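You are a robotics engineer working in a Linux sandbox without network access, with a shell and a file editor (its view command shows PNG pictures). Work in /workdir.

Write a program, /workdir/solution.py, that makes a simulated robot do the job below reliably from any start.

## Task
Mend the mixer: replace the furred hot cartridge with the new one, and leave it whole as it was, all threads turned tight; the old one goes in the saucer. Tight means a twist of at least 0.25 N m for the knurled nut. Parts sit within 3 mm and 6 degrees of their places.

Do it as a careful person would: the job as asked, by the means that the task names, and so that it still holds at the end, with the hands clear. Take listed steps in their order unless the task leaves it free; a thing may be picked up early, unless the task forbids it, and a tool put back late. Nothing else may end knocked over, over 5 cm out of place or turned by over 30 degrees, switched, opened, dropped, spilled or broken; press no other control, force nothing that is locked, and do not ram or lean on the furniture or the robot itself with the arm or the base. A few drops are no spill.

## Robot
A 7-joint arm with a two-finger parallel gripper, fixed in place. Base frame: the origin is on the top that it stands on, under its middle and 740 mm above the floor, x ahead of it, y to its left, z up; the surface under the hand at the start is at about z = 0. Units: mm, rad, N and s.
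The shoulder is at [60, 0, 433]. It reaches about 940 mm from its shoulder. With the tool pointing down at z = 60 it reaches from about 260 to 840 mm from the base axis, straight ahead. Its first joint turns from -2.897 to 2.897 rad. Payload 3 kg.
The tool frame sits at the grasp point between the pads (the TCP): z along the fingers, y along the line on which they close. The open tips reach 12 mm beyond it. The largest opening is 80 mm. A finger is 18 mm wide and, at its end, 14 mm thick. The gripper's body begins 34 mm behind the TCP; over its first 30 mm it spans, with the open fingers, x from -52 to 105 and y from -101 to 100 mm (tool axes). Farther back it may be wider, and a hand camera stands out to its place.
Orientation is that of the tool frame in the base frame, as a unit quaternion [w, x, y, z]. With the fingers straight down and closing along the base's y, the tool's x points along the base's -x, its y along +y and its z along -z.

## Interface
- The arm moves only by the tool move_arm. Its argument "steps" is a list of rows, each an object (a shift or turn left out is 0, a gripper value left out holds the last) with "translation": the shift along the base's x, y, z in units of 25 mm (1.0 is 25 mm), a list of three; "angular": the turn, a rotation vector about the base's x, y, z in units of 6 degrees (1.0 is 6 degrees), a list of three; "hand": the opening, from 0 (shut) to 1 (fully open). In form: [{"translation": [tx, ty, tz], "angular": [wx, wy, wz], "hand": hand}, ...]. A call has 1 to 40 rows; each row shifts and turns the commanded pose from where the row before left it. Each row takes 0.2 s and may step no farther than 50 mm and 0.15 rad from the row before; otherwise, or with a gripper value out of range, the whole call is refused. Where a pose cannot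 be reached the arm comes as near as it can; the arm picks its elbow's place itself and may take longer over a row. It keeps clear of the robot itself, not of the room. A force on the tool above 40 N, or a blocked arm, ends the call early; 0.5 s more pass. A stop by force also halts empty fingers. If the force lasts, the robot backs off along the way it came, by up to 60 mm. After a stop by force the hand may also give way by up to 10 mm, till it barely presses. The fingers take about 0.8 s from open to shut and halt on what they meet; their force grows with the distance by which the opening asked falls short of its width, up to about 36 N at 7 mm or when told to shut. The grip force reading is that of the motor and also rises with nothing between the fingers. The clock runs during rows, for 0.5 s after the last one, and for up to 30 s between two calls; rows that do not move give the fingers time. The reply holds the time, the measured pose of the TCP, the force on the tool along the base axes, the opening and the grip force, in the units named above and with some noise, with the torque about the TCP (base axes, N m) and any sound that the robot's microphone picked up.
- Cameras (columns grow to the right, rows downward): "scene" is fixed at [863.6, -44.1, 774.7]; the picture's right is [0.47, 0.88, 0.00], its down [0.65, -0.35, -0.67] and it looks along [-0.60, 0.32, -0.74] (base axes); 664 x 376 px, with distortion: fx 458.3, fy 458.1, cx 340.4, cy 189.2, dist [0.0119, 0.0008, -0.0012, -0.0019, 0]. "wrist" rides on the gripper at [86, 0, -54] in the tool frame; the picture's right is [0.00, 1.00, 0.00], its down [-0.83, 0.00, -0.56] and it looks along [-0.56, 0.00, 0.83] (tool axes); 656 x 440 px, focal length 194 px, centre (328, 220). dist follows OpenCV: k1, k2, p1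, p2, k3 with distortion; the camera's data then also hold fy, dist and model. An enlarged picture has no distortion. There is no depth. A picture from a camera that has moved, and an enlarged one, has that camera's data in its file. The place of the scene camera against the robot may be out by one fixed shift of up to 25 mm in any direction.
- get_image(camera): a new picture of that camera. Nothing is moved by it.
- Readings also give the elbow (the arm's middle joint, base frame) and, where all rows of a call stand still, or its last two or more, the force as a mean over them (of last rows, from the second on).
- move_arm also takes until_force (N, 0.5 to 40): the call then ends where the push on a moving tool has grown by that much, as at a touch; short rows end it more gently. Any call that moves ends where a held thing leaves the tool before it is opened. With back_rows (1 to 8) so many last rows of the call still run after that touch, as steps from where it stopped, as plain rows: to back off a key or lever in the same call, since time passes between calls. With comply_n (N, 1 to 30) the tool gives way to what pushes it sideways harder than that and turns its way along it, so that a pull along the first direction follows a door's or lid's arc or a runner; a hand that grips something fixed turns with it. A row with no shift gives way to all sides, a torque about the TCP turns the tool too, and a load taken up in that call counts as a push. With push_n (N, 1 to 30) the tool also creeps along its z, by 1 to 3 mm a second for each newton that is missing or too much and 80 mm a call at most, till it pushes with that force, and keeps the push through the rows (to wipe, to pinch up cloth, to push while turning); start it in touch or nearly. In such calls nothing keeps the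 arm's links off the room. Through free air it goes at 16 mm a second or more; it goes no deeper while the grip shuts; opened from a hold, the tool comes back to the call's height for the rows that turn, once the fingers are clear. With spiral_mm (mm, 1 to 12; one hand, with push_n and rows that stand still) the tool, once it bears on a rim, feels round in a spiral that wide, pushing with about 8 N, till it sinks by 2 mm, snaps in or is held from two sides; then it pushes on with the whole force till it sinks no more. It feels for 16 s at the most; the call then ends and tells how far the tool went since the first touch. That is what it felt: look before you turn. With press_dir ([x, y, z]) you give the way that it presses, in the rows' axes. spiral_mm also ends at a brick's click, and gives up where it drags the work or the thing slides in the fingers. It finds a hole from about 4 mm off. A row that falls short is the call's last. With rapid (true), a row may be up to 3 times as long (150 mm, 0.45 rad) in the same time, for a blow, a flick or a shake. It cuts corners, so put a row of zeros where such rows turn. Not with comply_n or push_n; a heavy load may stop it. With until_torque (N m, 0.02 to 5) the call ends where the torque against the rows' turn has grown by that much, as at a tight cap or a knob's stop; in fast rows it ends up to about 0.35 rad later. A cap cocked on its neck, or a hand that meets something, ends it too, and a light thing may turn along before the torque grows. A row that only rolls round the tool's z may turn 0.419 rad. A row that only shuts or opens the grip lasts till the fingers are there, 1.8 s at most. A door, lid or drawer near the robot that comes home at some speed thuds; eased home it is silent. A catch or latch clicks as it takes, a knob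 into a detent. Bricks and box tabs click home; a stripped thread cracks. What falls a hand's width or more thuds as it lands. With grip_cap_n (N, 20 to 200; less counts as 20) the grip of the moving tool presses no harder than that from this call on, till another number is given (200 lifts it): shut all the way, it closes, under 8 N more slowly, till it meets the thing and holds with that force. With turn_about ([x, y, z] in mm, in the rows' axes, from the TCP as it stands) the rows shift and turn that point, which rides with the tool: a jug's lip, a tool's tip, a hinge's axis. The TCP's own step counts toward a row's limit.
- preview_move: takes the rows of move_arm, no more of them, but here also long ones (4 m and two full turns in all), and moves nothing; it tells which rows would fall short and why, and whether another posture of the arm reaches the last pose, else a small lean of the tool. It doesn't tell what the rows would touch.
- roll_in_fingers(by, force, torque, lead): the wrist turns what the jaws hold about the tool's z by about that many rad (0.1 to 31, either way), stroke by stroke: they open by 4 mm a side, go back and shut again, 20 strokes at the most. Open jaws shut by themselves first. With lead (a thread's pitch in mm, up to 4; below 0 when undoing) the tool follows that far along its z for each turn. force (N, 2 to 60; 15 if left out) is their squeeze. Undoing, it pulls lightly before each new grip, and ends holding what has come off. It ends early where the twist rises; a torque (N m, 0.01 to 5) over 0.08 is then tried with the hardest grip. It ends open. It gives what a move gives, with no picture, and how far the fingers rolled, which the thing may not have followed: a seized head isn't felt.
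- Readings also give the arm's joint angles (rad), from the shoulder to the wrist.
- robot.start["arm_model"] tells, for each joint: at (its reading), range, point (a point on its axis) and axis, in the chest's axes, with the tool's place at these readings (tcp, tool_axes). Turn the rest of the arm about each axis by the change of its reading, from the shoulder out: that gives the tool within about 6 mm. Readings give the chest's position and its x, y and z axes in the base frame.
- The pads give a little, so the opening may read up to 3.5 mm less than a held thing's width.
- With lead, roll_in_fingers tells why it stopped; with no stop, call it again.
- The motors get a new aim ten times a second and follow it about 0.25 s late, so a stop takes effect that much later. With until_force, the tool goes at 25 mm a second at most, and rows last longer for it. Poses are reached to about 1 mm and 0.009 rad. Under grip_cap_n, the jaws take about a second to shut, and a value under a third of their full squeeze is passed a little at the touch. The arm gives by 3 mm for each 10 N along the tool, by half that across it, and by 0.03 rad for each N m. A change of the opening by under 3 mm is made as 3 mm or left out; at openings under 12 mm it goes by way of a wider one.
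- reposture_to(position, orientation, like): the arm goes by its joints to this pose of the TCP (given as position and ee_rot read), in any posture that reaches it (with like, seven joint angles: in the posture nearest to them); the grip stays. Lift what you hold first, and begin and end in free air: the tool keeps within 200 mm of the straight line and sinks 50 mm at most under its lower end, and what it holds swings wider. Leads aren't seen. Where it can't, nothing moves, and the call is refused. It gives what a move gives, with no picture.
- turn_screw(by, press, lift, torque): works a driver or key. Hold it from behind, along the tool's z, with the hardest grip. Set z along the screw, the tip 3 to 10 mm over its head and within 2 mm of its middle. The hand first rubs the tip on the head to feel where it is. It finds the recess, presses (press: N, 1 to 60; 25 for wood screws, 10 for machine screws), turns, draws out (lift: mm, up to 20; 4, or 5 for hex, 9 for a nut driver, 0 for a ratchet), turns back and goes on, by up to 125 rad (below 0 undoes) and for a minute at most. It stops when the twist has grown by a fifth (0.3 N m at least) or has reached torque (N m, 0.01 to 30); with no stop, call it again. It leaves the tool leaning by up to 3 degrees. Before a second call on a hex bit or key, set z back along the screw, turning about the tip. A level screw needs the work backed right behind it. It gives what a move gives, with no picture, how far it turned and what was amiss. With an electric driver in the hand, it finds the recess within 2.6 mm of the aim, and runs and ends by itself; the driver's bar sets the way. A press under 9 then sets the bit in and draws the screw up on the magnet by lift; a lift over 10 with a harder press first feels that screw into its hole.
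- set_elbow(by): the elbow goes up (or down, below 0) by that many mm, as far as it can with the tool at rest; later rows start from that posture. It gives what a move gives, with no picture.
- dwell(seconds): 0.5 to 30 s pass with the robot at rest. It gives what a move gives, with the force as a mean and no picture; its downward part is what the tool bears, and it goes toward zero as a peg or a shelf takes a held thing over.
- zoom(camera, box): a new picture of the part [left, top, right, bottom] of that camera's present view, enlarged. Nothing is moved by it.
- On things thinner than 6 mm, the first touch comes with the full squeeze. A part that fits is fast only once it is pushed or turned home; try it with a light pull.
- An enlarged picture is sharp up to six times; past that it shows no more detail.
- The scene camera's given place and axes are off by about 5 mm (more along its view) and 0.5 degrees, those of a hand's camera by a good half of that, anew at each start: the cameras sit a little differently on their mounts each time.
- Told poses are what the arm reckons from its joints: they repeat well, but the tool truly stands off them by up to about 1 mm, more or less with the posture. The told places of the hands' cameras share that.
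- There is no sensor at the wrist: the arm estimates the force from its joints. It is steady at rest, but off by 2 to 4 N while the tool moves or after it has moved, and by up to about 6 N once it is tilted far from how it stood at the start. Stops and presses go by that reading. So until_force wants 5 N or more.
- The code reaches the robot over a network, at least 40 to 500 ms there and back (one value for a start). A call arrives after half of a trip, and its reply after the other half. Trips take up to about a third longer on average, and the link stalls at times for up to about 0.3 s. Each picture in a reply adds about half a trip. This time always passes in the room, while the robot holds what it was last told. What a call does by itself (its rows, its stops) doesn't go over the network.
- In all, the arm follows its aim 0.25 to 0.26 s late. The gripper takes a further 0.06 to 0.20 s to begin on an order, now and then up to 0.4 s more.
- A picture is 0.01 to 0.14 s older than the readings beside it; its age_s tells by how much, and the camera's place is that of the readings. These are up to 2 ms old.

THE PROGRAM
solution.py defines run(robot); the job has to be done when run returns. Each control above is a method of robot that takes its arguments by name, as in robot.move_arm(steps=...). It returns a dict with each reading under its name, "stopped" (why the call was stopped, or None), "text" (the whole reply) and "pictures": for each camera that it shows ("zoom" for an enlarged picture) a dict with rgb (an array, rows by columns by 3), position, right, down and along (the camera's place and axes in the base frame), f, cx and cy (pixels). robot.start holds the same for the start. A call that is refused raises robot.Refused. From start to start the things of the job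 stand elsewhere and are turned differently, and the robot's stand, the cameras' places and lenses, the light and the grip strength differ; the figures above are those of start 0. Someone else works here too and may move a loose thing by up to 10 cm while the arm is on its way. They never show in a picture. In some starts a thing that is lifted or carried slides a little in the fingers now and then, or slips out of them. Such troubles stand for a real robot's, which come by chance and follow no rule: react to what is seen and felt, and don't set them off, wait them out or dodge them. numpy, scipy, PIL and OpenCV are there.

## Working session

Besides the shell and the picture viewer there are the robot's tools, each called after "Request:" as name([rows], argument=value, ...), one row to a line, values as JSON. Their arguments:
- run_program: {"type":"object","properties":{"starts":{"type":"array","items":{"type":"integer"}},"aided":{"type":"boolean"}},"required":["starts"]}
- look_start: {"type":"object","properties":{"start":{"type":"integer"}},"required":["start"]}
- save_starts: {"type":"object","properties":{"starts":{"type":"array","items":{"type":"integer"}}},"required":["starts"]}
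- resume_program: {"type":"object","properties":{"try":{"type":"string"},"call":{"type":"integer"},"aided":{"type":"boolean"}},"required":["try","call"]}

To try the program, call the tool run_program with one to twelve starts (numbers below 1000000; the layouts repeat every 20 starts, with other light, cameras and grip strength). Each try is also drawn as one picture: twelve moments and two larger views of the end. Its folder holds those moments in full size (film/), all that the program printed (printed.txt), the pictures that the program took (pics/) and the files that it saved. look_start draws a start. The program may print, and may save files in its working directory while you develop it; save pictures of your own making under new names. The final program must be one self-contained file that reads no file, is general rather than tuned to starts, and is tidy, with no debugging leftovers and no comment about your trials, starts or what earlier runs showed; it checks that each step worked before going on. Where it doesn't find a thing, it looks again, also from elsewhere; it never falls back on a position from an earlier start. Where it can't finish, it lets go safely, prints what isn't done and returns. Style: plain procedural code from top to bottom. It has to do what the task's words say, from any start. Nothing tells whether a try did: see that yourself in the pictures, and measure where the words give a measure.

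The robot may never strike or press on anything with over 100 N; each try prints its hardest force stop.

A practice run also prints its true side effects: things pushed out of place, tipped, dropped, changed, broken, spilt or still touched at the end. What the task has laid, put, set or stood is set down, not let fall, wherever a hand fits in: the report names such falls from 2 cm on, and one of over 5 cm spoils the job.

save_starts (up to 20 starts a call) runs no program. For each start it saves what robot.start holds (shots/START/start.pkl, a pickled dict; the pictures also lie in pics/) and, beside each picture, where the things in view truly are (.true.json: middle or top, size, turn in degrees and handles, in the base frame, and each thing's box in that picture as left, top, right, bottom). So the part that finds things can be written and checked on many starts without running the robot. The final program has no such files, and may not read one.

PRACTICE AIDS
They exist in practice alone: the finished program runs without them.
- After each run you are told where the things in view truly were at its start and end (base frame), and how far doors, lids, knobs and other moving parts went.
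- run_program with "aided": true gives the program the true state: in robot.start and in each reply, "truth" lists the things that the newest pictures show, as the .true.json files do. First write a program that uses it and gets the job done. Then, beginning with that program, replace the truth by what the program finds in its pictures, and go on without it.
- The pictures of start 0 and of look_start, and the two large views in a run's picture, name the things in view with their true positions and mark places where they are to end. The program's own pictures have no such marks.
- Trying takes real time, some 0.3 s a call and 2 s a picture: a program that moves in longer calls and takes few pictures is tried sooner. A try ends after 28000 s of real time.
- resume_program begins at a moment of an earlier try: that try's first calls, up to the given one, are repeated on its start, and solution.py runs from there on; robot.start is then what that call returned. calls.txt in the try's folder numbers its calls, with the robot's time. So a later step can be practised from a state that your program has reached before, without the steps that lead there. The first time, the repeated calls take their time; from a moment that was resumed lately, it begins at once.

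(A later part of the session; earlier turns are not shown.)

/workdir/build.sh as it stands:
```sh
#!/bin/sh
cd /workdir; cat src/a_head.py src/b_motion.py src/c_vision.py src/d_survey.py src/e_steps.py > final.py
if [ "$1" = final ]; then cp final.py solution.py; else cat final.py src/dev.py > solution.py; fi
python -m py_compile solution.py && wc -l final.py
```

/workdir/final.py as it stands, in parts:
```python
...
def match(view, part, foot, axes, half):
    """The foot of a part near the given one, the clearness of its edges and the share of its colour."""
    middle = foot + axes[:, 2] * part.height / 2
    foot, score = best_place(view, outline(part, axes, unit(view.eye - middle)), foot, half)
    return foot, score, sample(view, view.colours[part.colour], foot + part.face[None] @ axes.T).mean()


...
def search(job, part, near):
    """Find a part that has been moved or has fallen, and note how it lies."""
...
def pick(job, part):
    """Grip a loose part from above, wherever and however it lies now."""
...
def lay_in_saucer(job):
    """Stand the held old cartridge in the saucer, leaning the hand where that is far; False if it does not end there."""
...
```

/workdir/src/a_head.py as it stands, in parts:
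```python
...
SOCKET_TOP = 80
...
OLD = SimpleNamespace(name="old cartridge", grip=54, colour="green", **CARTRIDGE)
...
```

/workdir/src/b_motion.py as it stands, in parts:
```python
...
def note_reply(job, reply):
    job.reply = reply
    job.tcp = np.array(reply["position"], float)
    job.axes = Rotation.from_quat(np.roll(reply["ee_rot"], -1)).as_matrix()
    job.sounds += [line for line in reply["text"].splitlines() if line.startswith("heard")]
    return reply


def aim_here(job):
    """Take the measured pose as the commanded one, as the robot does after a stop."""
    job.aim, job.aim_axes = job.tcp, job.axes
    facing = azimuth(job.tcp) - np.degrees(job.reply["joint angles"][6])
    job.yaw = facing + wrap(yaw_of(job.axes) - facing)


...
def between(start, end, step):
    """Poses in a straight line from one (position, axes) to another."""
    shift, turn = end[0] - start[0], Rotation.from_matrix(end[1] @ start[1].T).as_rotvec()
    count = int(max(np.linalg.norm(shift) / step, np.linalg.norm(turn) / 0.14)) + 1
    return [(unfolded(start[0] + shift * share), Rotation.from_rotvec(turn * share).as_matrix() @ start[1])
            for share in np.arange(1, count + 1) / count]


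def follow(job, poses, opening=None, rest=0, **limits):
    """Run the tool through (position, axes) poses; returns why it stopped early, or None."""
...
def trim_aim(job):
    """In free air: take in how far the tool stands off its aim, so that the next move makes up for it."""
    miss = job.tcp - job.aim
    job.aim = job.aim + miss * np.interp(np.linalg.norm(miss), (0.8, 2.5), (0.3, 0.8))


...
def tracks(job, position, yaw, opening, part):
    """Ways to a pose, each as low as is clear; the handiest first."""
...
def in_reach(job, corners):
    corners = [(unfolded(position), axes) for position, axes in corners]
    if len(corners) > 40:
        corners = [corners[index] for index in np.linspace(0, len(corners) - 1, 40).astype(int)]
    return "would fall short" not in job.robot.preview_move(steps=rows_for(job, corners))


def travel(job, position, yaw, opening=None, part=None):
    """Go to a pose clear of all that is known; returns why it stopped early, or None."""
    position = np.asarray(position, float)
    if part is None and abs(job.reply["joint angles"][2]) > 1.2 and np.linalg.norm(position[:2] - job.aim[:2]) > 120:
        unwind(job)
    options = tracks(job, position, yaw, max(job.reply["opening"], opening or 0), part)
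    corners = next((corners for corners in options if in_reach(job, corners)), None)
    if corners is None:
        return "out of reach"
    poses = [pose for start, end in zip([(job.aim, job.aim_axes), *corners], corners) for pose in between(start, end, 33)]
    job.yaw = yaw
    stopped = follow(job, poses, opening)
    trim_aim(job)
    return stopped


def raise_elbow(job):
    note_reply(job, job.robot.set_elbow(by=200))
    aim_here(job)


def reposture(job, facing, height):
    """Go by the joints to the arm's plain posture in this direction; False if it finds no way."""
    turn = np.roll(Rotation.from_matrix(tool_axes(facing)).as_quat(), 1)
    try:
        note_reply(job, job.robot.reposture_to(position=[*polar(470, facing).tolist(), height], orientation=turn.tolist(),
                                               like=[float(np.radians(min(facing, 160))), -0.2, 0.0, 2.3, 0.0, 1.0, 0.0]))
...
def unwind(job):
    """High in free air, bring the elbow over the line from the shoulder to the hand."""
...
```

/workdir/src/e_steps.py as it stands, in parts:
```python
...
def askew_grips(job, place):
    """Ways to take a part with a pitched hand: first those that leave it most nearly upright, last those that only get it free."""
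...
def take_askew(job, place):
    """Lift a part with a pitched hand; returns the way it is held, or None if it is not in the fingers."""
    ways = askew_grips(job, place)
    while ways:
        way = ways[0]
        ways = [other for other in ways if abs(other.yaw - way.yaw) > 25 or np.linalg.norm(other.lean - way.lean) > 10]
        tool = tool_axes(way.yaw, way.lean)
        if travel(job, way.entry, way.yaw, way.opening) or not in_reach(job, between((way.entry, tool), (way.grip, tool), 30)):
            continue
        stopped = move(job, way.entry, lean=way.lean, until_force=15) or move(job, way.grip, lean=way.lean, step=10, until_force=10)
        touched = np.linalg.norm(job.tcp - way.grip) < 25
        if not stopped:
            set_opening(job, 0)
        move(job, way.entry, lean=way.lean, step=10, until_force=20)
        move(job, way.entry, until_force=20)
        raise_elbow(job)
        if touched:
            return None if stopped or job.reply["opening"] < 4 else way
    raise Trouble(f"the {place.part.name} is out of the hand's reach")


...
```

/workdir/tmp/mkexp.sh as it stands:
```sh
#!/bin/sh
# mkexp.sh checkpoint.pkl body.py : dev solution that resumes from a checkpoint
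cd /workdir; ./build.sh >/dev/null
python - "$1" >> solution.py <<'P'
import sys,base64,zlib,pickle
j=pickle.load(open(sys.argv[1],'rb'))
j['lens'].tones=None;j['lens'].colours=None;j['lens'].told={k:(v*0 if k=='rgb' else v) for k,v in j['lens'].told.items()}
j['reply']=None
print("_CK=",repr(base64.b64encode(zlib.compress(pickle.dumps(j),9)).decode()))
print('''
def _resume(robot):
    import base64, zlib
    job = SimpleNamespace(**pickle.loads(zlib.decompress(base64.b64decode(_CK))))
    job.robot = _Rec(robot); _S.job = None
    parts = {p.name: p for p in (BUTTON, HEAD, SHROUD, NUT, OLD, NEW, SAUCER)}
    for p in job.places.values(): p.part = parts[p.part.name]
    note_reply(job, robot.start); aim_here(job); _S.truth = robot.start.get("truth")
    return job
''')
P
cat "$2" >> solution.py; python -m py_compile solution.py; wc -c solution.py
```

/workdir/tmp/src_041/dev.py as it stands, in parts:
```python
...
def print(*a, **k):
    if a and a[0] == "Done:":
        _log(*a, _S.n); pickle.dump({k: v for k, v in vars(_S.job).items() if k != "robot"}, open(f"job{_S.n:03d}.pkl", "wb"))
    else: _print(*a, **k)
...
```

```bash
cd /workdir && cat > tmp/exp6.py <<'E'
def run(robot):
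    job = _resume(robot); job.stack_top = SOCKET_TOP
    search(job, OLD, job.tcp); pick(job, OLD); print(lay_in_saucer(job))
E
sh tmp/mkexp.sh runs/041_start242/job163.pkl tmp/exp6.py; grep -n "^ *17[3-5]" runs/041_start242/calls.txt | cut -c1-150; ls runs/041_start246/job*
```

```text
465000 solution.py
173:173 339.7 s move_arm
174:174 342.5 s dwell
175:175 342.9 s preview_move
runs/041_start246/job016.pkl
runs/041_start246/job045.pkl
runs/041_start246/job059.pkl
runs/041_start246/job073.pkl
runs/041_start246/job087.pkl
```

Request:
resume_program(try="runs/041_start242", call=174, aided=true)

```text
start 242: the program crashed; ended at 694 s after 198 calls; force stops 0; side effects: mixer worn is still touched; picture: runs/042_start242/film.png
truly, at the start (base frame, mm): spare mixer tap middle [507.0, 197.0, 124.0], turned -29.0 degrees; chrome shroud middle [430.0, 213.0, 79.0], turned -29.0 degrees; cross head middle [430.0, 213.0, 112.0], turned -29.0 degrees; chrome shroud middle [561.0, 139.0, 79.0], turned -29.0 degrees; cross head middle [561.0, 139.0, 112.0], turned -29.0 degrees; hot index button middle [430.0, 213.0, 129.0], turned -29.0 degrees; cold index button middle [561.0, 139.0, 129.0], turned -29.0 degrees; mixer scrap top [767.0, 264.0, 5.0], turned -1.0 degrees
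truly, at the end (base frame, mm): spare mixer tap middle [508.0, 197.0, 124.0], turned -29.0 degrees; new cartridge middle [229.0, 246.0, 34.0], turned 3.0 degrees; chrome shroud middle [114.0, 499.0, 21.0], turned 83.0 degrees; cross head middle [475.0, -72.0, 12.0], turned -10.0 degrees; chrome shroud middle [561.0, 140.0, 79.0], turned -29.0 degrees; cross head middle [561.0, 140.0, 112.0], turned -29.0 degrees; knurled nut middle [611.0, -11.0, 12.0], turned -7.0 degrees; hot index button middle [416.0, 49.0, 7.0], turned 27.0 degrees; cold index button middle [561.0, 140.0, 129.0], turned -29.0 degrees; furred hot cartridge middle [104.0, 342.0, 88.0], turned 49.0 degrees; mixer scrap top [767.0, 264.0, 5.0], turned -1.0 degrees; blue parts tray middle [178.0, 263.0, 5.0], turned 3.0 degrees; mixer tap leaflet middle [489.0, 550.0, 133.0], turned -2.0 degrees
SEARCH old cartridge [405.6 113.9  12. ] yaw -58 up -0.0 true [389.0, 139.0, 12.0] yaw -148.0 tilt 90
SEARCH old cartridge [405.7 114.1  12. ] yaw -58 up -0.0 true [389.0, 139.0, 12.0] yaw -148.0 tilt 90
RIGHTED old cartridge
SEARCH old cartridge [ 22.6 529.   12. ] yaw -44 up 0.0 true [0.0, 550.0, 12.0] yaw -134.0 tilt 90
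RIGHTED old cartridge
SEARCH old cartridge [ -2.8 511.8  12. ] yaw -83 up 0.0 true [-7.0, 541.0, 12.0] yaw -174.0 tilt 90
Traceback (most recent call last):
  File "solution.py", line 1470, in run
    search(job, OLD, job.tcp); pick(job, OLD); print(lay_in_saucer(job))
                               ~~~~^^^^^^^^^^
  File "solution.py", line 1161, in pick
    search(job, part, set_right(job, place) if attempt else middle_of(place))
                      ~~~~~~~~~^^^^^^^^^^^^
  File "solution.py", line 1411, in wrapped
    r = f(*a, **k); after(r, *a, **k); return r
  File "solution.py", line 1150, in set_right
    raise Trouble(f"the {part.name} cannot be set down")
<run_path>.Trouble: the old cartridge cannot be set down
```

```bash
cd /workdir && grep -v "inspect\|sightings" runs/042_start242/log.txt | sed -E 's/ +/ /g' | cut -c1-230 | sed -n '7,$p'
```

```text
442 SEARCH old cartridge [405.7 114.1 12. ] yaw -58 up -0.0 true [389.0, 139.0, 12.0] yaw -148.0 tilt 90
442 grips old cartridge [405.7 114.1 12. ] yaw -58 up -0.0 true [389.0, 139.0, 12.0] yaw -148.0 tilt 90 3 [(60, [7.0, 12.0], [378.0, 115.0, 119.0], [0.0, 18.0]), (75, [4.0, 14.0], [385.0, 113.0, 119.0], [0.0, 18.0]), (45, [10.0, 1
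 #44 457 take_askew move p[377.7, 115.3, 119.1] o71.8 F[0.1, -0.2, -2.9] Tz0.11 q[-1.5, -0.6, 2.2, 2.7, 1.5, 0.5, -1.7] 
 #46 459 take_askew move p[377.6, 115.2, 119.3] o71.8 F[-1.0, -1.8, -0.2] Tz0.02 q[-1.6, -0.6, 2.2, 2.7, 1.9, 0.5, -2.2] 
 #47 464 take_askew move p[390.5, 137.3, 16.9] o71.8 F[1.9, -2.1, 1.7] Tz0.01 q[-1.7, -0.9, 2.4, 2.5, 2.2, 0.7, -2.3] 
 #48 466 take_askew move p[389.3, 134.3, 16.7] o34.6 F[-3.1, -5.7, 1.8] Tz0.18 q[-1.7, -0.9, 2.4, 2.5, 2.2, 0.7, -2.3] 
 #49 471 take_askew move p[378.2, 115.2, 119.1] o34.6 F[2.0, -0.7, -1.8] Tz-0.09 q[-1.6, -0.6, 2.2, 2.7, 1.9, 0.5, -2.2] 
 #50 472 take_askew move p[377.8, 114.8, 119.0] o34.6 F[0.4, -1.1, -3.7] Tz0.03 q[-1.6, -0.6, 2.2, 2.7, 1.5, 0.4, -1.7] 
 #51 474 raise_elbow set_ p[377.7, 115.3, 119.5] o34.6 F[-1.0, -0.9, -3.6] Tz-0.01 q[-2.3, -0.3, 2.9, 2.8, 1.0, 0.1, -1.5] ['out of reach, approached as far as the arm can: row 1']
474 spot old cartridge [ -5. 468. 0.] 0
 #52 preview row 21, 22 (row 21: the arm would meet the robot's body; short by 22.0 mm and 0.017 rad; another posture of the arm reaches the last pose)
 #53 preview row 21, 22 (row 21: the arm would meet the robot's body; short by 25.0 mm and 0.052 rad; another posture of the arm reaches the last pose)
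 #54 preview row 19, 20, 21 (row 19: the arm would meet the robot's body; short by 19.0 mm and 0.017 rad; another posture of the arm reaches the last pose)
 #55 preview row 19, 20, 21 (row 19: the arm would meet the robot's body; short by 16.0 mm and 0.0 rad; another posture of the arm reaches the last pose)
 #56 preview row 19, 20, 21 (row 19: the arm would meet the robot's body; short by 15.0 mm and 0.035 rad; another posture of the arm reaches the last pose)
 #57 preview row 21, 22 (row 21: the arm would meet the robot's body; short by 26.0 mm and 0.0 rad; another posture of the arm reaches the last pose)
 #58 preview row 21, 22 (row 21: the arm would meet the robot's body; short by 22.0 mm and 0.017 rad; another posture of the arm reaches the last pose)
 #59 preview row 21, 22 (row 21: the arm would meet the robot's body; short by 25.0 mm and 0.052 rad; another posture of the arm reaches the last pose)
 #60 preview row 19, 20, 21 (row 19: the arm would meet the robot's body; short by 19.0 mm and 0.017 rad; another posture of the arm reaches the last pose)
 #61 preview row 19, 20, 21 (row 19: the arm would meet the robot's body; short by 16.0 mm and 0.0 rad; another posture of the arm reaches the last pose)
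 #62 preview row 19, 20, 21 (row 19: the arm would meet the robot's body; short by 15.0 mm and 0.035 rad; another posture of the arm reaches the last pose)
 #63 preview row 33, 34 (row 33: the arm would meet the robot's body; short by 20.0 mm and 0.017 rad; another posture of the arm reaches the last pose)
 #64 preview row 33, 34 (row 33: the arm would meet the robot's body; short by 20.0 mm and 0.0 rad; another posture of the arm reaches the last pose)
 #65 preview row 33, 34 (row 33: the arm would meet the robot's body; short by 20.0 mm and 0.035 rad; another posture of the arm reaches the last pose)
 #66 preview row 33, 34 (row 33: the arm would meet the robot's body; short by 20.0 mm and 0.0 rad; another posture of the arm reaches the last pose)
 #67 preview row 33, 34 (row 33: the arm would meet the robot's body; short by 19.0 mm and 0.017 rad; another posture of the arm reaches the last pose)
 #68 preview row 33, 34 (row 33: the arm would meet the robot's body; short by 19.0 mm and 0.017 rad; another posture of the arm reaches the last pose)
 #69 preview row 28, 29 (row 28: the arm would meet the robot's body; short by 18.0 mm and 0.017 rad; another posture of the arm reaches the last pose)
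 #70 preview row 28, 29 (row 28: the arm would meet the robot's body; short by 18.0 mm and 0.035 rad; another posture of the arm reaches the last pose)
 #71 preview row 28, 29 (row 28: the arm would meet the robot's body; short by 18.0 mm and 0.0 rad; another posture of the arm reaches the last pose)
 #72 preview row 21, 22 (row 21: the arm would meet the robot's body; short by 26.0 mm and 0.0 rad; another posture of the arm reaches the last pose)
 #73 preview row 40 (row 40: the arm would meet the robot's body; short by 32.0 mm and 0.017 rad; another posture of the arm reaches the last pose)
 #75 492 set_right move p[245.6, 514.3, 339.6] o34.2 F[-0.2, -2.0, -4.9] Tz-0.12 q[-1.1, -0.2, 2.3, 2.2, 0.2, 0.9, -0.6] 
 #76 496 set_right move p[14.4, 476.8, 88.4] o34.2 F[0.3, 1.5, -3.0] Tz0.0 q[-1.1, -0.6, 2.8, 2.4, 0.7, 0.3, -0.5] ['out of reach, approached as far as the arm can: row 17 (row 17: the ar']
 #77 497 set_right move p[13.0, 475.3, 85.2] o34.2 F[0.0, -0.1, -2.1] Tz0.06 q[-1.1, -0.6, 2.9, 2.4, 0.7, 0.3, -0.5] ['out of reach, approached as far as the arm can: row 1 (row 1: the arm ']
 #78 498 set_right move p[12.0, 474.7, 84.1] o34.2 F[1.0, -0.5, -2.0] Tz0.06 q[-1.1, -0.6, 2.9, 2.4, 0.7, 0.3, -0.5] ['out of reach, approached as far as the arm can: row 1 (row 1: the arm ']
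498 spot old cartridge [ 10. 543. 0.] 0
 #80 501 set_right move p[10.1, 543.3, 62.8] o34.2 F[1.3, -3.0, -2.9] Tz-0.01 q[-1.1, -0.8, 2.8, 2.1, 0.7, 0.4, -0.5] 
 #81 502 set_right move p[10.6, 542.8, 47.6] o34.2 F[-0.8, 0.3, 0.1] Tz0.01 q[-1.1, -0.8, 2.8, 2.1, 0.7, 0.4, -0.5] 
 #82 506 set_right move p[10.8, 543.3, 17.7] o34.2 F[0.7, -0.3, 0.6] Tz-0.02 q[-1.0, -0.9, 2.8, 2.0, 0.8, 0.4, -0.6] ['stopped in row 11: the force on the tool changed by as much as was ask']
 #83 507 set_right move p[10.7, 543.3, 17.6] o42.2 F[0.3, -0.3, 0.4] Tz-0.03 q[-1.0, -0.9, 2.8, 2.0, 0.8, 0.4, -0.6] 
 #84 509 set_right dwel p[10.7, 543.3, 17.6] o42.2 F[0.3, -0.3, 0.4] Tz-0.03 q[-1.0, -0.9, 2.8, 2.0, 0.8, 0.4, -0.6] 
 #85 511 set_right move p[10.8, 542.5, 62.3] o42.2 F[-2.1, -0.8, -3.2] Tz-0.06 q[-1.1, -0.8, 2.8, 2.1, 0.7, 0.4, -0.5] 
 #86 513 set_right move p[10.4, 541.9, 132.5] o42.2 F[-0.7, -1.1, -3.6] Tz-0.11 q[-1.0, -0.6, 2.7, 2.2, 0.5, 0.5, -0.4] 
 #87 514 set_right move p[10.3, 542.2, 132.2] o42.2 F[-0.7, -1.2, -3.5] Tz-0.12 q[-1.0, -0.6, 2.7, 2.2, 0.5, 0.5, -0.4] 
514 RIGHTED old cartridge [ 11. 543. 18.]
517 suspects old cartridge [[2.0, 550.0, 12.0]]
541 pose 0.76 mid [ 0.9 549.8 12. ] axis [-0.72 0.69 0. ] old cartridge [ 22.6 529. 12. ] yaw -44 up 0.0 true [0.0, 550.0, 12.0] yaw -134.0 tilt 90
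541 SEARCH old cartridge [ 22.6 529. 12. ] yaw -44 up 0.0 true [0.0, 550.0, 12.0] yaw -134.0 tilt 90
541 grips old cartridge [ 22.6 529. 12. ] yaw -44 up 0.0 true [0.0, 550.0, 12.0] yaw -134.0 tilt 90 73 [(136, [10.0, -10.0], [-30.0, 579.0, 119.0], [-44.0, 49.0]), (136, [10.0, -10.0], [-30.0, 579.0, 119.0], [-44.0, 49.0]), (136, 
 #104 556 take_askew move p[-30.5, 578.7, 119.4] o46.0 F[-1.6, -1.7, -1.1] Tz-0.12 q[-1.1, -0.7, 2.8, 2.0, 0.4, 0.5, -0.9] 
 #105 preview row 1 (row 1: the arm would meet the robot's body; short by 25.0 mm and 0.244 rad; another posture of the arm reaches the last pose)
 #107 558 take_askew move p[-10.6, 560.3, 107.5] o46.0 F[-0.9, -0.6, -1.4] Tz-0.07 q[-1.1, -0.7, 2.8, 2.1, 0.5, 0.4, -1.0] 
 #109 559 take_askew move p[-10.7, 560.4, 107.5] o46.0 F[-0.8, -0.5, -1.4] Tz-0.06 q[-1.1, -0.7, 2.8, 2.1, 0.5, 0.4, -1.0] 
 #110 564 take_askew move p[-10.7, 560.8, 17.0] o46.0 F[0.5, -1.5, 0.5] Tz-0.04 q[-1.0, -0.9, 2.8, 1.9, 0.8, 0.4, -1.2] 
 #111 565 take_askew move p[-10.7, 560.9, 17.2] o8.0 F[0.5, -1.3, 0.5] Tz-0.05 q[-1.0, -0.9, 2.8, 1.9, 0.8, 0.4, -1.2] 
 #112 570 take_askew move p[-10.2, 560.5, 107.0] o8.0 F[0.9, -1.4, -2.9] Tz-0.04 q[-1.1, -0.7, 2.8, 2.1, 0.5, 0.4, -1.0] 
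 #113 570 take_askew move p[-10.3, 560.8, 107.2] o8.0 F[0.9, -1.3, -2.9] Tz-0.03 q[-1.1, -0.7, 2.8, 2.1, 0.5, 0.4, -1.0] 
 #114 572 raise_elbow set_ p[-10.3, 560.8, 107.2] o8.0 F[0.9, -1.3, -2.9] Tz-0.03 q[-1.1, -0.7, 2.8, 2.1, 0.5, 0.4, -1.0] ['out of reach, approached as far as the arm can: row 1']
572 spot old cartridge [ -5. 558. 0.] 0
 #116 575 set_right move p[-4.8, 557.4, 63.1] o8.0 F[0.1, -1.7, -1.9] Tz0.07 q[-1.1, -0.8, 2.8, 2.0, 0.6, 0.4, -0.4] 
 #117 576 set_right move p[-4.6, 557.5, 47.3] o8.0 F[0.4, -3.0, -0.4] Tz-0.02 q[-1.0, -0.8, 2.8, 2.0, 0.7, 0.4, -0.5] 
 #118 579 set_right move p[-5.0, 558.1, 17.0] o8.0 F[1.1, -0.7, 2.6] Tz-0.04 q[-1.0, -0.9, 2.8, 2.0, 0.8, 0.4, -0.5] 
 #119 581 set_right move p[-4.9, 557.7, 15.6] o42.2 F[1.1, -0.9, 1.0] Tz-0.02 q[-1.0, -0.9, 2.8, 2.0, 0.8, 0.4, -0.5] 
 #120 582 set_right dwel p[-5.0, 557.8, 15.7] o42.2 F[1.0, -1.0, 1.0] Tz-0.03 q[-1.0, -0.9, 2.8, 2.0, 0.8, 0.4, -0.5] 
 #121 585 set_right move p[-5.0, 557.7, 60.3] o42.2 F[-0.7, -1.0, -1.2] Tz0.09 q[-1.0, -0.8, 2.8, 2.0, 0.7, 0.4, -0.5] 
 #122 587 set_right move p[-4.5, 557.1, 130.2] o42.2 F[-0.1, -0.3, -2.7] Tz-0.03 q[-1.1, -0.6, 2.8, 2.1, 0.5, 0.5, -0.3] 
 #123 588 set_right move p[-4.7, 557.3, 130.0] o42.2 F[-0.1, -0.4, -2.7] Tz-0.03 q[-1.1, -0.6, 2.8, 2.1, 0.5, 0.5, -0.3] 
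588 RIGHTED old cartridge [ -5. 558. 17.]
591 suspects old cartridge [[-3.0, 521.0, 30.0], [-5.0, 541.0, 12.0]]
615 pose 0.79 mid [ -6.2 541.6 12. ] axis [-0.11 0.99 0. ] old cartridge [ -2.8 511.8 12. ] yaw -83 up 0.0 true [-7.0, 541.0, 12.0] yaw -174.0 tilt 90
615 SEARCH old cartridge [ -2.8 511.8 12. ] yaw -83 up 0.0 true [-7.0, 541.0, 12.0] yaw -174.0 tilt 90
615 grips old cartridge [ -2.8 511.8 12. ] yaw -83 up 0.0 true [-7.0, 541.0, 12.0] yaw -174.0 tilt 90 90 [(277, [0.0, 0.0], [-8.0, 558.0, 108.0], [70.0, 49.0]), (277, [-0.0, -0.0], [-8.0, 558.0, 108.0], [70.0, 49.0]), (277, [-0.0,
 #140 634 take_askew move p[-7.8, 555.2, 107.5] o46.0 F[-0.8, -1.8, -3.6] Tz0.05 q[-1.1, -0.7, 2.9, 2.1, 0.4, 0.4, -3.3] 
 #141 636 take_askew move p[-7.9, 556.2, 107.7] o46.0 F[1.7, -1.6, -1.6] Tz0.02 q[-1.1, -0.7, 2.9, 2.1, 0.4, 0.4, -3.4] 
 #143 637 take_askew move p[-8.4, 557.1, 107.8] o46.0 F[2.6, -1.1, -2.0] Tz0.02 q[-1.1, -0.7, 2.9, 2.1, 0.4, 0.4, -3.4] 
 #144 641 take_askew move p[-7.7, 557.2, 17.5] o46.0 F[1.2, -1.1, 0.5] Tz-0.04 q[-1.1, -0.9, 2.9, 2.0, 0.7, 0.3, -3.6] 
 #145 643 take_askew move p[-7.9, 557.1, 17.5] o8.4 F[0.9, -1.1, 0.4] Tz-0.05 q[-1.1, -0.9, 2.9, 2.0, 0.7, 0.3, -3.6] 
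 #146 647 take_askew move p[-7.9, 557.0, 107.3] o8.4 F[0.4, 0.1, -2.6] Tz-0.01 q[-1.1, -0.7, 2.8, 2.1, 0.5, 0.4, -3.5] 
 #147 648 take_askew move p[-7.9, 557.0, 107.3] o8.4 F[0.4, 0.2, -2.6] Tz0.01 q[-1.1, -0.7, 2.8, 2.1, 0.5, 0.4, -3.5] 
 #148 649 raise_elbow set_ p[-7.9, 557.0, 107.3] o8.4 F[0.4, 0.1, -2.6] Tz0.0 q[-1.1, -0.7, 2.8, 2.1, 0.5, 0.4, -3.5] ['out of reach, approached as far as the arm can: row 1']
649 spot old cartridge [-20. 453. 0.] 60
 #149 preview row 8, 9, 10, 11, 12, 13, 14, 15, 16, 17, 18 (row 8: the arm would meet the robot's body; short by 3.0 mm and 0.052 rad; another posture of the arm re
 #150 preview row 10, 11, 12, 13, 14, 15, 16, 17, 18 (row 10: the arm would meet the robot's body; short by 6.0 mm and 0.105 rad; another posture of the arm reaches
 #151 preview row 7, 8, 9, 10, 11, 12, 13, 14, 15, 16, 17, 18 (row 7: the arm would meet the robot's body; short by 6.0 mm and 0.105 rad; another posture of the arm
 #152 preview row 15, 16, 17, 18, 20, 21, 22, 23, 24, 25, 26, 27, 28, 29, 30, 31, 32, 33, 34, 35 (row 15: the arm would meet the robot's body; short by 3.0 mm and 0
 #153 preview row 16, 17, 18, 19, 20, 21, 22, 23, 24, 25, 26, 27, 28, 29, 30, 31, 32, 33, 34, 35 (row 16: the arm would meet the robot's body; short by 3.0 mm and 0
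 #154 preview row 18, 19, 20, 21, 22, 23, 24, 25, 26, 27, 28, 29, 30, 31, 32, 33, 34, 35 (row 18: the arm would meet the robot's body; short by 3.0 mm and 0.122 rad
 #155 preview row 18, 19, 20, 21, 22, 23, 24, 25, 26, 27, 28, 29, 30, 31, 32, 33, 34, 35 (row 18: the arm would meet the robot's body; short by 3.0 mm and 0.0 rad; 
 #156 preview row 12, 13, 14, 15, 16, 17, 18, 20, 21, 22, 23, 24, 25, 26, 27, 28, 29, 30, 31, 32, 34, 35 (row 12: the arm would meet the robot's body; short by 3.0 
 #157 preview row 13, 14, 15, 16, 17, 18, 19, 20, 21, 22, 23, 24, 25, 26, 27, 28, 29, 30, 31, 32, 33, 34, 35 (row 13: the arm would meet the robot's body; short by 
 #158 preview row 8, 9, 10, 11, 12, 13, 14, 15, 16, 17, 18 (row 8: the arm would meet the robot's body; short by 3.0 mm and 0.052 rad; another posture of the arm re
 #159 preview row 10, 11, 12, 13, 14, 15, 16, 17, 18 (row 10: the arm would meet the robot's body; short by 6.0 mm and 0.105 rad; another posture of the arm reaches
 #160 preview row 7, 8, 9, 10, 11, 12, 13, 14, 15, 16, 17, 18 (row 7: the arm would meet the robot's body; short by 6.0 mm and 0.105 rad; another posture of the arm
 #161 preview row 15, 16, 17, 18, 20, 21, 22, 23, 24, 25, 26, 27, 28, 29, 30, 31, 32, 33, 34, 35 (row 15: the arm would meet the robot's body; short by 3.0 mm and 0
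 #162 preview row 16, 17, 18, 19, 20, 21, 22, 23, 24, 25, 26, 27, 28, 29, 30, 31, 32, 33, 34, 35 (row 16: the arm would meet the robot's body; short by 3.0 mm and 0
 #163 preview row 18, 19, 20, 21, 22, 23, 24, 25, 26, 27, 28, 29, 30, 31, 32, 33, 34, 35 (row 18: the arm would meet the robot's body; short by 3.0 mm and 0.122 rad
 #164 preview row 18, 19, 20, 21, 22, 23, 24, 25, 26, 27, 28, 29, 30, 31, 32, 33, 34, 35 (row 18: the arm would meet the robot's body; short by 3.0 mm and 0.0 rad; 
 #165 preview row 12, 13, 14, 15, 16, 17, 18, 20, 21, 22, 23, 24, 25, 26, 27, 28, 29, 30, 31, 32, 34, 35 (row 12: the arm would meet the robot's body; short by 3.0 
 #166 preview row 13, 14, 15, 16, 17, 18, 19, 20, 21, 22, 23, 24, 25, 26, 27, 28, 29, 30, 31, 32, 33, 34, 35 (row 13: the arm would meet the robot's body; short by 
 #167 658 set_right move p[-7.9, 557.0, 107.3] o8.4 F[0.4, 0.1, -2.7] Tz-0.01 q[-1.1, -0.7, 2.8, 2.1, 0.5, 0.4, -3.5] ['out of reach, approached as far as the arm can: row 1 (row 1: the arm ']
 #168 660 set_right move p[-10.3, 531.7, 104.3] o8.4 F[0.3, -0.6, -2.2] Tz-0.09 q[-1.1, -0.6, 2.8, 2.2, 0.5, 0.4, -3.5] ['out of reach, approached as far as the arm can: row 3 (row 3: the arm ', "stopped in row 3: the arm was bloc
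660 spot old cartridge [ -5. 528. 0.] 60
 #170 667 set_right move p[-4.7, 528.4, 93.9] o8.4 F[0.2, -0.6, -0.3] Tz-0.14 q[-1.1, -0.7, 2.8, 2.2, 0.5, 0.4, -1.4] 
 #171 668 set_right move p[-4.9, 528.2, 94.4] o8.4 F[-0.8, -0.8, -2.1] Tz-0.17 q[-1.1, -0.7, 2.8, 2.2, 0.5, 0.4, -1.4] ['out of reach, approached as far as the arm can: row 1 (row 1: the arm ']
 #172 669 set_right move p[-4.9, 528.3, 94.4] o8.4 F[-0.8, -0.8, -2.0] Tz-0.16 q[-1.1, -0.7, 2.8, 2.2, 0.5, 0.4, -1.4] ['out of reach, approached as far as the arm can: row 1 (row 1: the arm ']
 #173 670 set_right move p[-4.5, 527.8, 94.1] o8.4 F[-0.8, -1.0, -2.4] Tz-0.17 q[-1.1, -0.7, 2.8, 2.2, 0.5, 0.4, -1.4] 
670 spot old cartridge [ -5. 378. 0.] 0
 #174 preview row 3, 4, 5, 6, 7, 8, 9, 10 (row 3: the arm would meet the robot's body; short by 8.0 mm and 0.052 rad; another posture of the arm reaches the last po
 #175 preview row 3, 4, 5, 6, 7, 8, 9, 10 (row 3: the arm would meet the robot's body; short by 5.0 mm and 0.035 rad; another posture of the arm reaches the last po
 #176 preview row 2, 3, 4, 5, 6, 7, 8, 9, 10 (row 2: the arm would meet the robot's body; short by 4.0 mm and 0.035 rad; another posture of the arm reaches the last
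 #177 preview row 4, 5, 6, 7, 8, 9, 10, 11, 12, 13, 14, 15, 16, 17, 18 (row 4: the arm would meet the robot's body; short by 3.0 mm and 0.052 rad; another posture o
 #178 preview row 5, 6, 7, 8, 9, 10, 11, 12, 13, 14, 15, 16, 17, 18 (row 5: the arm would meet the robot's body; short by 9.0 mm and 0.0 rad; another posture of the
 #179 preview row 5, 6, 7, 8, 9, 10, 11, 12, 13, 14, 15, 16, 17, 18 (row 5: the arm would meet the robot's body; short by 8.0 mm and 0.105 rad; another posture of t
 #180 preview row 5, 6, 7, 8, 9, 10, 11, 12, 13, 14, 15, 16, 17, 18 (row 5: the arm would meet the robot's body; short by 7.0 mm and 0.0 rad; another posture of the
 #181 preview row 3, 4, 5, 6, 7, 8, 9, 10, 11, 12, 13, 14, 15, 16, 17, 18 (row 3: the arm would meet the robot's body; short by 4.0 mm and 0.052 rad; another postur
 #182 preview row 3, 4, 5, 6, 7, 8, 9, 10, 11, 12, 13, 14, 15, 16, 17, 18 (row 3: the arm would meet the robot's body; short by 3.0 mm and 0.0 rad; another posture 
 #183 preview row 3, 4, 5, 6, 7, 8, 9, 10 (row 3: the arm would meet the robot's body; short by 8.0 mm and 0.052 rad; another posture of the arm reaches the last po
 #184 preview row 3, 4, 5, 6, 7, 8, 9, 10 (row 3: the arm would meet the robot's body; short by 5.0 mm and 0.035 rad; another posture of the arm reaches the last po
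 #185 preview row 2, 3, 4, 5, 6, 7, 8, 9, 10 (row 2: the arm would meet the robot's body; short by 4.0 mm and 0.035 rad; another posture of the arm reaches the last
 #186 preview row 4, 5, 6, 7, 8, 9, 10, 11, 12, 13, 14, 15, 16, 17, 18 (row 4: the arm would meet the robot's body; short by 3.0 mm and 0.052 rad; another posture o
 #187 preview row 5, 6, 7, 8, 9, 10, 11, 12, 13, 14, 15, 16, 17, 18 (row 5: the arm would meet the robot's body; short by 9.0 mm and 0.0 rad; another posture of the
 #188 preview row 5, 6, 7, 8, 9, 10, 11, 12, 13, 14, 15, 16, 17, 18 (row 5: the arm would meet the robot's body; short by 8.0 mm and 0.105 rad; another posture of t
 #189 preview row 5, 6, 7, 8, 9, 10, 11, 12, 13, 14, 15, 16, 17, 18 (row 5: the arm would meet the robot's body; short by 7.0 mm and 0.0 rad; another posture of the
 #190 preview row 3, 4, 5, 6, 7, 8, 9, 10, 11, 12, 13, 14, 15, 16, 17, 18 (row 3: the arm would meet the robot's body; short by 4.0 mm and 0.052 rad; another postur
 #191 preview row 3, 4, 5, 6, 7, 8, 9, 10, 11, 12, 13, 14, 15, 16, 17, 18 (row 3: the arm would meet the robot's body; short by 3.0 mm and 0.0 rad; another posture 
 #192 680 set_right move p[-4.4, 377.6, 79.0] o8.4 F[-1.7, 2.4, -2.4] Tz-0.02 q[-1.0, -1.1, 2.7, 1.7, 0.3, 1.7, -1.3] 
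 #193 682 set_right move p[-4.0, 377.1, 91.3] o8.4 F[-1.2, -2.4, -1.5] Tz0.05 q[-1.0, -0.5, 2.9, 2.6, 0.4, 0.4, -1.3] ['out of reach, approached as far as the arm can: row 8 (row 8: the arm ']
682 spot old cartridge [115. 333. 4.] 60
 #195 686 set_right move p[115.5, 332.3, 95.5] o8.4 F[-0.4, -1.4, -1.8] Tz-0.09 q[-1.0, -0.5, 2.6, 2.7, 0.8, 0.4, -1.6] 
 #196 688 set_right move p[115.3, 333.1, 91.8] o8.4 F[2.3, -1.9, -1.9] Tz-0.2 q[-0.9, -0.5, 2.6, 2.6, 0.3, 0.5, -1.1] ['out of reach, approached as far as the arm can: row 3 (row 3: the arm ']
 #197 691 set_right move p[115.5, 331.9, 83.7] o8.4 F[-1.1, 0.9, -2.9] Tz-0.3 q[-1.1, -0.8, 2.9, 2.2, -0.5, 1.3, -0.2] 
 #198 694 set_right move p[115.5, 331.5, 96.7] o8.4 F[-0.2, -1.0, -0.5] Tz-0.05 q[-1.4, -0.4, 2.9, 2.8, -0.2, 0.1, -0.7] ['out of reach, approached as far as the arm can: row 9 (row 9: joint 3 ']
```

View /workdir/runs/042_start242/film.png

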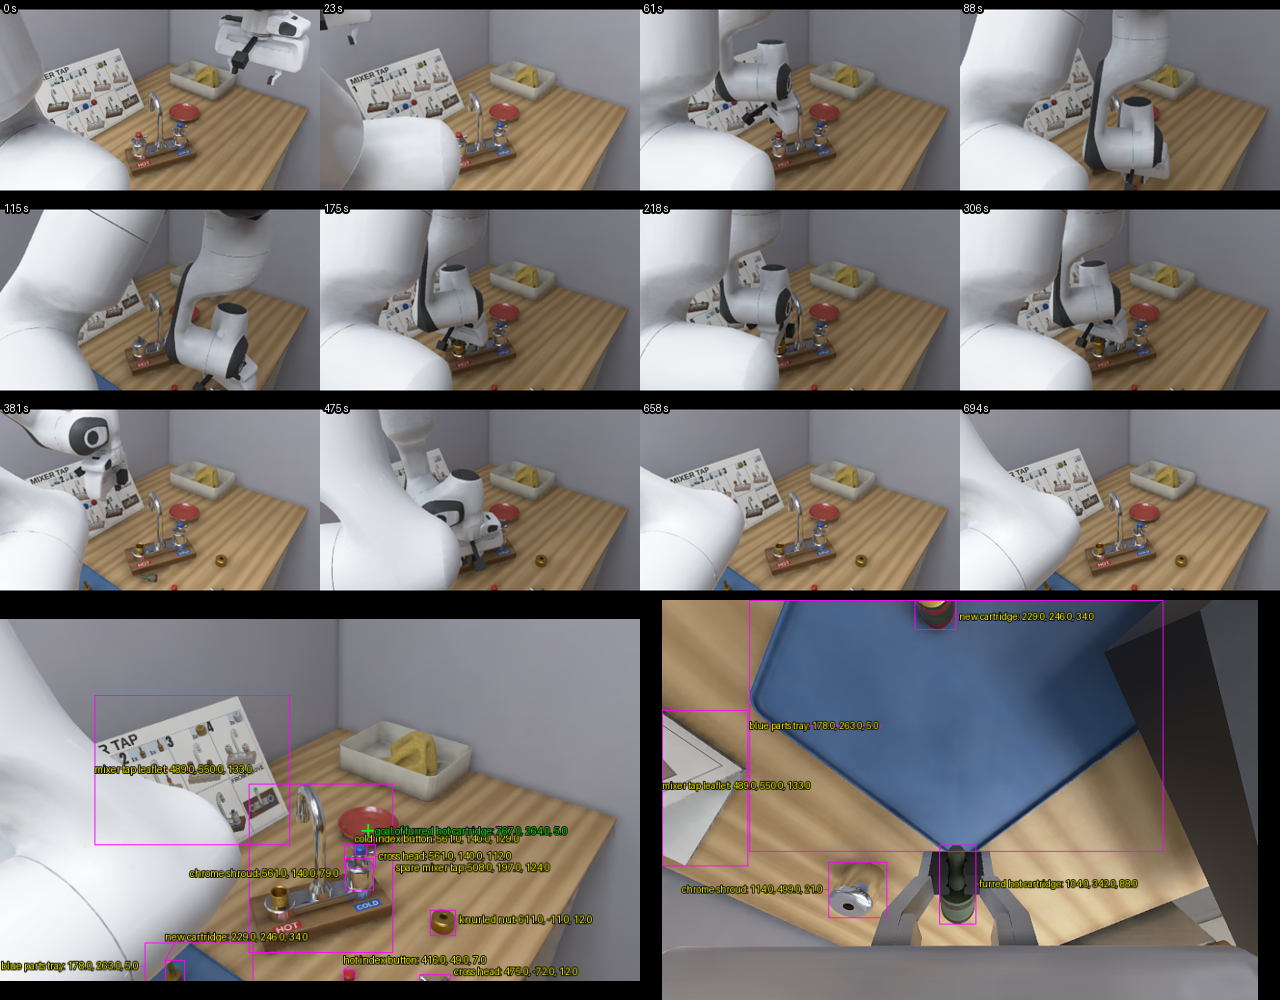

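```bash
cd /workdir && python - <<'E'
import re,glob,collections
for run in sorted(glob.glob('runs/03[56]_*')+glob.glob('runs/041_*'),key=lambda r:(int(r[-3:])%20,r)):
    mx=collections.defaultdict(float);un=0;pv=0
    for l in open(run+'/log.txt'):
        m=re.match(r'\s+#\d+ \d+ (\w+) .* q\[([^]]*)\]',l)
        un+='UNWIND' in l;pv+='preview' in l
        if m:
            q=[float(x) for x in m.group(2).split(',')]
            mx[m.group(1)]=max(mx[m.group(1)],abs(q[2]))
    big={k[:8]:v for k,v in mx.items() if v>1.75 and k not in('unwind','survey')}
    if big or pv:print(run[5:],'unw',un,'pv',pv,big)
E
```

```text
041_start246 unw 0 pv 199 {}
036_start218 unw 0 pv 0 {'pick': 2.3}
```

```bash
cd /workdir && sed -n '/Done: put the old/,/Done: fit the new/p' runs/036_start218/log.txt | grep "#" | sed -E 's/ F\[[^]]*\] Tz[-0-9.]*//; s/ +/ /g' | cut -c1-140; for r in 041_start244 041_start247 041_start240 041_start249; do echo $r; sed -n '/Done: put the old/,/Done: fit the new/p' runs/$r/log.txt | grep "#" | sed -E 's/ F\[[^]]*\] Tz[-0-9.]*//; s/ +/ /g' | grep -v "put_on\|refit"| awk '{print $3,$11}' | tr '\n' ' ' ; echo; done
```

```text
 #201 357 pick move p[76.9, 314.9, 98.2] o31.2 q[1.5, 0.4, 0.1, 2.9, 0.3, -0.1, 0.4] 
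 #204 359 pick move p[77.9, 314.7, 98.3] o31.2 q[1.5, 0.4, 0.1, 2.9, 0.3, -0.1, 0.4] 
 #205 361 pick move p[78.3, 315.0, 59.4] o31.2 q[1.5, 0.6, 0.1, 2.8, 0.2, -0.2, 0.4] 
 #206 362 pick move p[78.2, 315.1, 59.4] o8.0 q[1.5, 0.6, 0.1, 2.8, 0.2, -0.2, 0.4] 
 #208 367 go_over_valve move p[292.5, 258.9, 151.8] o8.3 q[1.4, 0.2, -0.4, 2.8, 0.5, 0.1, 1.2] 
 #210 368 go_over_valve move p[292.3, 258.9, 151.8] o8.3 q[1.4, 0.2, -0.4, 2.8, 0.5, 0.1, 1.2] 
 #212 370 put_on move p[293.1, 259.5, 138.0] o8.3 q[1.3, 0.3, -0.3, 2.8, 0.7, 0.1, 1.1] 
 #213 371 put_on move p[292.7, 259.9, 133.1] o8.3 q[1.3, 0.3, -0.3, 2.8, 0.7, 0.1, 1.1] ['stopped in row 4: the force on the tool changed by
 #214 384 put_on move p[292.2, 261.9, 116.9] o8.3 q[1.2, 0.3, -0.2, 2.8, 0.8, 0.1, 1.1] ['stopped in row 10: it sank and bears again, or is 
 #215 386 put_on move p[292.1, 261.8, 116.9] o8.3 q[1.2, 0.3, -0.2, 2.8, 0.8, 0.1, 1.1] ['stopped in row 3: the force on the tool changed by
 #216 387 refit move p[292.7, 262.7, 116.8] o27.3 q[1.2, 0.3, -0.1, 2.8, 0.8, 0.1, 1.0] 
 #217 388 refit move p[293.2, 259.4, 170.2] o27.3 q[1.5, 0.1, -0.6, 2.9, 0.4, 0.2, 1.3] 
 #219 390 go_over_valve move p[293.2, 259.3, 169.9] o79.7 q[1.5, 0.1, -0.6, 2.9, 0.4, 0.2, 1.3] 
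 #221 391 go_over_valve move p[293.2, 259.3, 169.9] o79.7 q[1.5, 0.1, -0.6, 2.9, 0.4, 0.2, 1.3] 
041_start244
sightings 0.6, inspect 0.7, inspect 0.5, inspect 0.2, inspect 0.0, take_askew 0.7, take_askew 0.7, take_askew 0.3, take_askew 0.3, take_askew 0.7, take_askew 0.7, raise_elbow 0.7, set_right 0.2, set_right 0.2, set_right 0.2, set_right 0.2, set_right 0.2, set_right 0.2, set_right 0.2, set_right 0.3, set_right 0.3, sightings 0.3, inspect 0.7, inspect 0.5, inspect 0.2, inspect -0.1, pick 0.0, pick 0.0, pick 0.0, pick 0.0, go_over_valve 0.3, go_over_valve 0.3, go_over_valve 0.3, go_over_valve 0.3, 
041_start247
sightings 0.6, inspect 0.6, inspect 0.4, inspect 0.1, inspect -0.0, take_askew 0.6, take_askew 0.5, take_askew 0.4, take_askew 0.4, take_askew 0.6, take_askew 0.6, raise_elbow 0.6, set_right 0.1, set_right 0.1, set_right 0.1, set_right 0.1, set_right 0.1, set_right 0.1, set_right 0.1, set_right 0.1, sightings 0.2, inspect 0.7, inspect 0.4, inspect 0.1, inspect -0.2, pick -0.1, pick -0.1, pick -0.1, pick -0.1, go_over_valve -0.1, go_over_valve -0.1, go_over_valve 0.1, go_over_valve 0.1, 
041_start240
pick -0.2, sightings 0.3, inspect 0.4, inspect 0.2, inspect -0.0, inspect 0.0, pick -0.2, pick -0.2, pick -0.2, go_over_valve -0.2, go_over_valve -0.2, go_over_valve -0.2, go_over_valve -0.2, 
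041_start249
pick 0.5, sightings -0.5, inspect -0.1, inspect 0.0, inspect -0.1, inspect -0.3, pick -0.2, pick -0.3, pick -0.3, go_over_valve -0.8, go_over_valve -0.8, go_over_valve -1.1, go_over_valve -1.1, 
```

```bash
cd /workdir && grep -B4 -A14 -E "q\[[-0-9.]+, [-0-9.]+, -?2\.[0-9]" runs/036_start218/log.txt | grep "#" | sed -E 's/ F\[[^]]*\] Tz[-0-9.]*//; s/ +/ /g' | cut -c1-130 | head -30
```

```text
 #343 630 go_over_valve move p[290.8, 257.5, 169.7] o80.0 q[1.8, 0.1, -0.8, 2.9, 0.5, 0.2, 1.2] 
 #346 637 pick move p[685.0, 169.6, 51.5] o80.0 q[2.6, -1.3, -2.2, 1.6, -1.2, 0.9, 0.6] 
 #349 640 pick move p[684.7, 170.0, 51.5] o80.0 q[2.6, -1.3, -2.2, 1.6, -1.2, 0.9, 0.6] 
 #350 642 pick move p[683.6, 170.0, 13.0] o80.0 q[2.7, -1.4, -2.3, 1.6, -1.3, 0.9, 0.6] 
 #351 644 pick move p[683.6, 169.8, 13.1] o57.2 q[2.7, -1.4, -2.3, 1.6, -1.3, 0.9, 0.6] 
 #353 651 go_over_valve move p[290.4, 257.2, 151.5] o57.2 q[1.7, 0.2, -0.6, 2.8, 0.8, 0.2, 1.0] 
 #355 653 go_over_valve move p[290.5, 257.3, 151.9] o57.2 q[1.7, 0.2, -0.6, 2.8, 0.8, 0.2, 1.0] 
 #357 654 put_on move p[291.0, 257.1, 139.5] o57.2 q[1.6, 0.3, -0.5, 2.8, 0.9, 0.2, 0.9] 
 #358 657 put_on move p[290.1, 258.9, 113.6] o57.2 q[1.5, 0.4, -0.4, 2.7, 1.2, 0.2, 0.7] ['stopped in row 11: the force on the too
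 #359 658 refit move p[290.5, 257.4, 113.4] o76.2 q[1.5, 0.4, -0.4, 2.7, 1.2, 0.2, 0.7] 
 #360 659 refit move p[291.0, 255.8, 170.0] o76.2 q[1.9, 0.2, -0.9, 2.9, 0.6, 0.2, 1.2] 
 #362 660 go_over_valve move p[291.3, 255.9, 169.9] o80.0 q[1.9, 0.2, -0.9, 2.9, 0.6, 0.2, 1.2] 
 #364 662 go_over_valve move p[290.7, 256.4, 169.8] o80.0 q[1.9, 0.2, -0.9, 2.9, 0.6, 0.2, 1.2] 
 #367 668 pick move p[233.7, 394.7, 52.5] o41.0 q[1.2, 0.6, -0.0, 2.5, 0.3, 0.0, -0.4] 
```

```bash
cd /workdir && python - <<'E'
p='src/b_motion.py'; s=open(p).read()
a=s.index("def travel("); b=s.index("def raise_elbow")
s=s[:a]+'''def travel(job, position, yaw, opening=None, part=None):
    """Go to a pose clear of all that is known; returns why it stopped early, or None."""
    position = np.asarray(position, float)
    if part is None and winding(job) > 1.2 and np.linalg.norm(position[:2] - job.aim[:2]) > 120:
        unwind(job)
    for _ in range(2):
        options = tracks(job, position, yaw, max(job.reply["opening"], opening or 0), part)
        corners = next((corners for corners in options if in_reach(job, corners)), None)
        if corners or winding(job) < 1.2:
            break
        unwind(job)
    if corners is None:
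        return "out of reach"
    poses = [pose for start, end in zip([(job.aim, job.aim_axes), *corners], corners) for pose in between(start, end, 33)]
    job.yaw = yaw
    stopped = follow(job, poses, opening)
    trim_aim(job)
    return stopped


def winding(job):
    """How far the upper arm is turned about itself, in rad."""
    return abs(job.reply["joint angles"][2])


'''+s[b:]
s=s.replace('''def raise_elbow(job):
    note_reply(job, job.robot.set_elbow(by=200))
    aim_here(job)
''','''def raise_elbow(job):
    if winding(job) > 1.5:
        unwind(job)
    else:
        note_reply(job, job.robot.set_elbow(by=200))
        aim_here(job)
''')
open(p,'w').write(s)
p='src/e_steps.py'; s=open(p).read()
s=s.replace('''    ways = askew_grips(job, place)
    while ways:''','''    ways = askew_grips(job, place)
    if winding(job) > 0.7:
        unwind(job)
    while ways:''')
open(p,'w').write(s)
E
sh tmp/mkexp.sh runs/041_start242/job163.pkl tmp/exp6.py
cat > tmp/cl.sh <<'E'
#!/bin/sh
# compact call log without inspect/previews
grep -v "inspect\|sightings\|preview" /workdir/runs/$1/log.txt | sed -E 's/ F\[[^]]*\] Tz[-0-9.]*//; s/ +/ /g; s/\. / /g; s/\.0([],])/\1/g; s/index |cross |knurled | cartridge//g; s/stopped in row//; s/out of reach, approached as far as the arm can/OOR/' | cut -c1-${2:-130}
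E
chmod +x tmp/cl.sh
```

```text
465331 solution.py
```

Request:
resume_program(try="runs/041_start242", call=174, aided=true)

```text
start 242: the program ran to its end; ended at 746 s after 181 calls; force stops 0; side effects: pressed on window with the arm or base; picture: runs/043_start242/film.png
truly, at the start (base frame, mm): spare mixer tap middle [507.0, 197.0, 124.0], turned -29.0 degrees; chrome shroud middle [430.0, 213.0, 79.0], turned -29.0 degrees; cross head middle [430.0, 213.0, 112.0], turned -29.0 degrees; chrome shroud middle [561.0, 139.0, 79.0], turned -29.0 degrees; cross head middle [561.0, 139.0, 112.0], turned -29.0 degrees; hot index button middle [430.0, 213.0, 129.0], turned -29.0 degrees; cold index button middle [561.0, 139.0, 129.0], turned -29.0 degrees; mixer scrap top [767.0, 264.0, 5.0], turned -1.0 degrees
truly, at the end (base frame, mm): spare mixer tap middle [508.0, 198.0, 124.0], turned -30.0 degrees; cross head middle [475.0, -72.0, 12.0], turned -10.0 degrees; chrome shroud middle [561.0, 140.0, 79.0], turned -30.0 degrees; cross head middle [561.0, 140.0, 112.0], turned -30.0 degrees; knurled nut middle [611.0, -11.0, 12.0], turned -7.0 degrees; hot index button middle [416.0, 49.0, 7.0], turned 27.0 degrees; cold index button middle [561.0, 140.0, 129.0], turned -30.0 degrees; furred hot cartridge middle [762.0, 262.0, 35.0], turned 10.0 degrees; mixer scrap top [767.0, 264.0, 5.0], turned -1.0 degrees; saucer middle [767.0, 264.0, 12.0], turned -1.0 degrees; yellow t-shirt middle [1076.0, 348.0, 36.0], its own corners (two of the hem, then the upper outer ends) [[1020.0, 312.0, 6.0], [1060.0, 326.0, 6.0], [1155.0, 298.0, 9.0], [1039.0, 440.0, 5.0]], the middle of its top edge [1155.0, 393.0, 13.0], 25% lying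 open; washing basket middle [1068.0, 360.0, 38.0], turned -90.0 degrees; mixer tap leaflet middle [489.0, 550.0, 133.0], turned -2.0 degrees
SEARCH old cartridge [405.6 113.9  12. ] yaw -58 up 0.0 true [389.0, 139.0, 12.0] yaw -148.0 tilt 90
SEARCH old cartridge [405.7 114.9  12. ] yaw -57 up -0.0 true [389.0, 139.0, 12.0] yaw -148.0 tilt 90
RIGHTED old cartridge
SEARCH old cartridge [  7.4 453.4  12. ] yaw -38 up 0.0 true [-17.0, 471.0, 12.0] yaw -128.0 tilt 90
RIGHTED old cartridge
SEARCH old cartridge [ -0.5 433.4   0. ] yaw -0 up 1.0 true [-1.0, 432.0, 30.0] yaw -10.0 tilt 0
True
```

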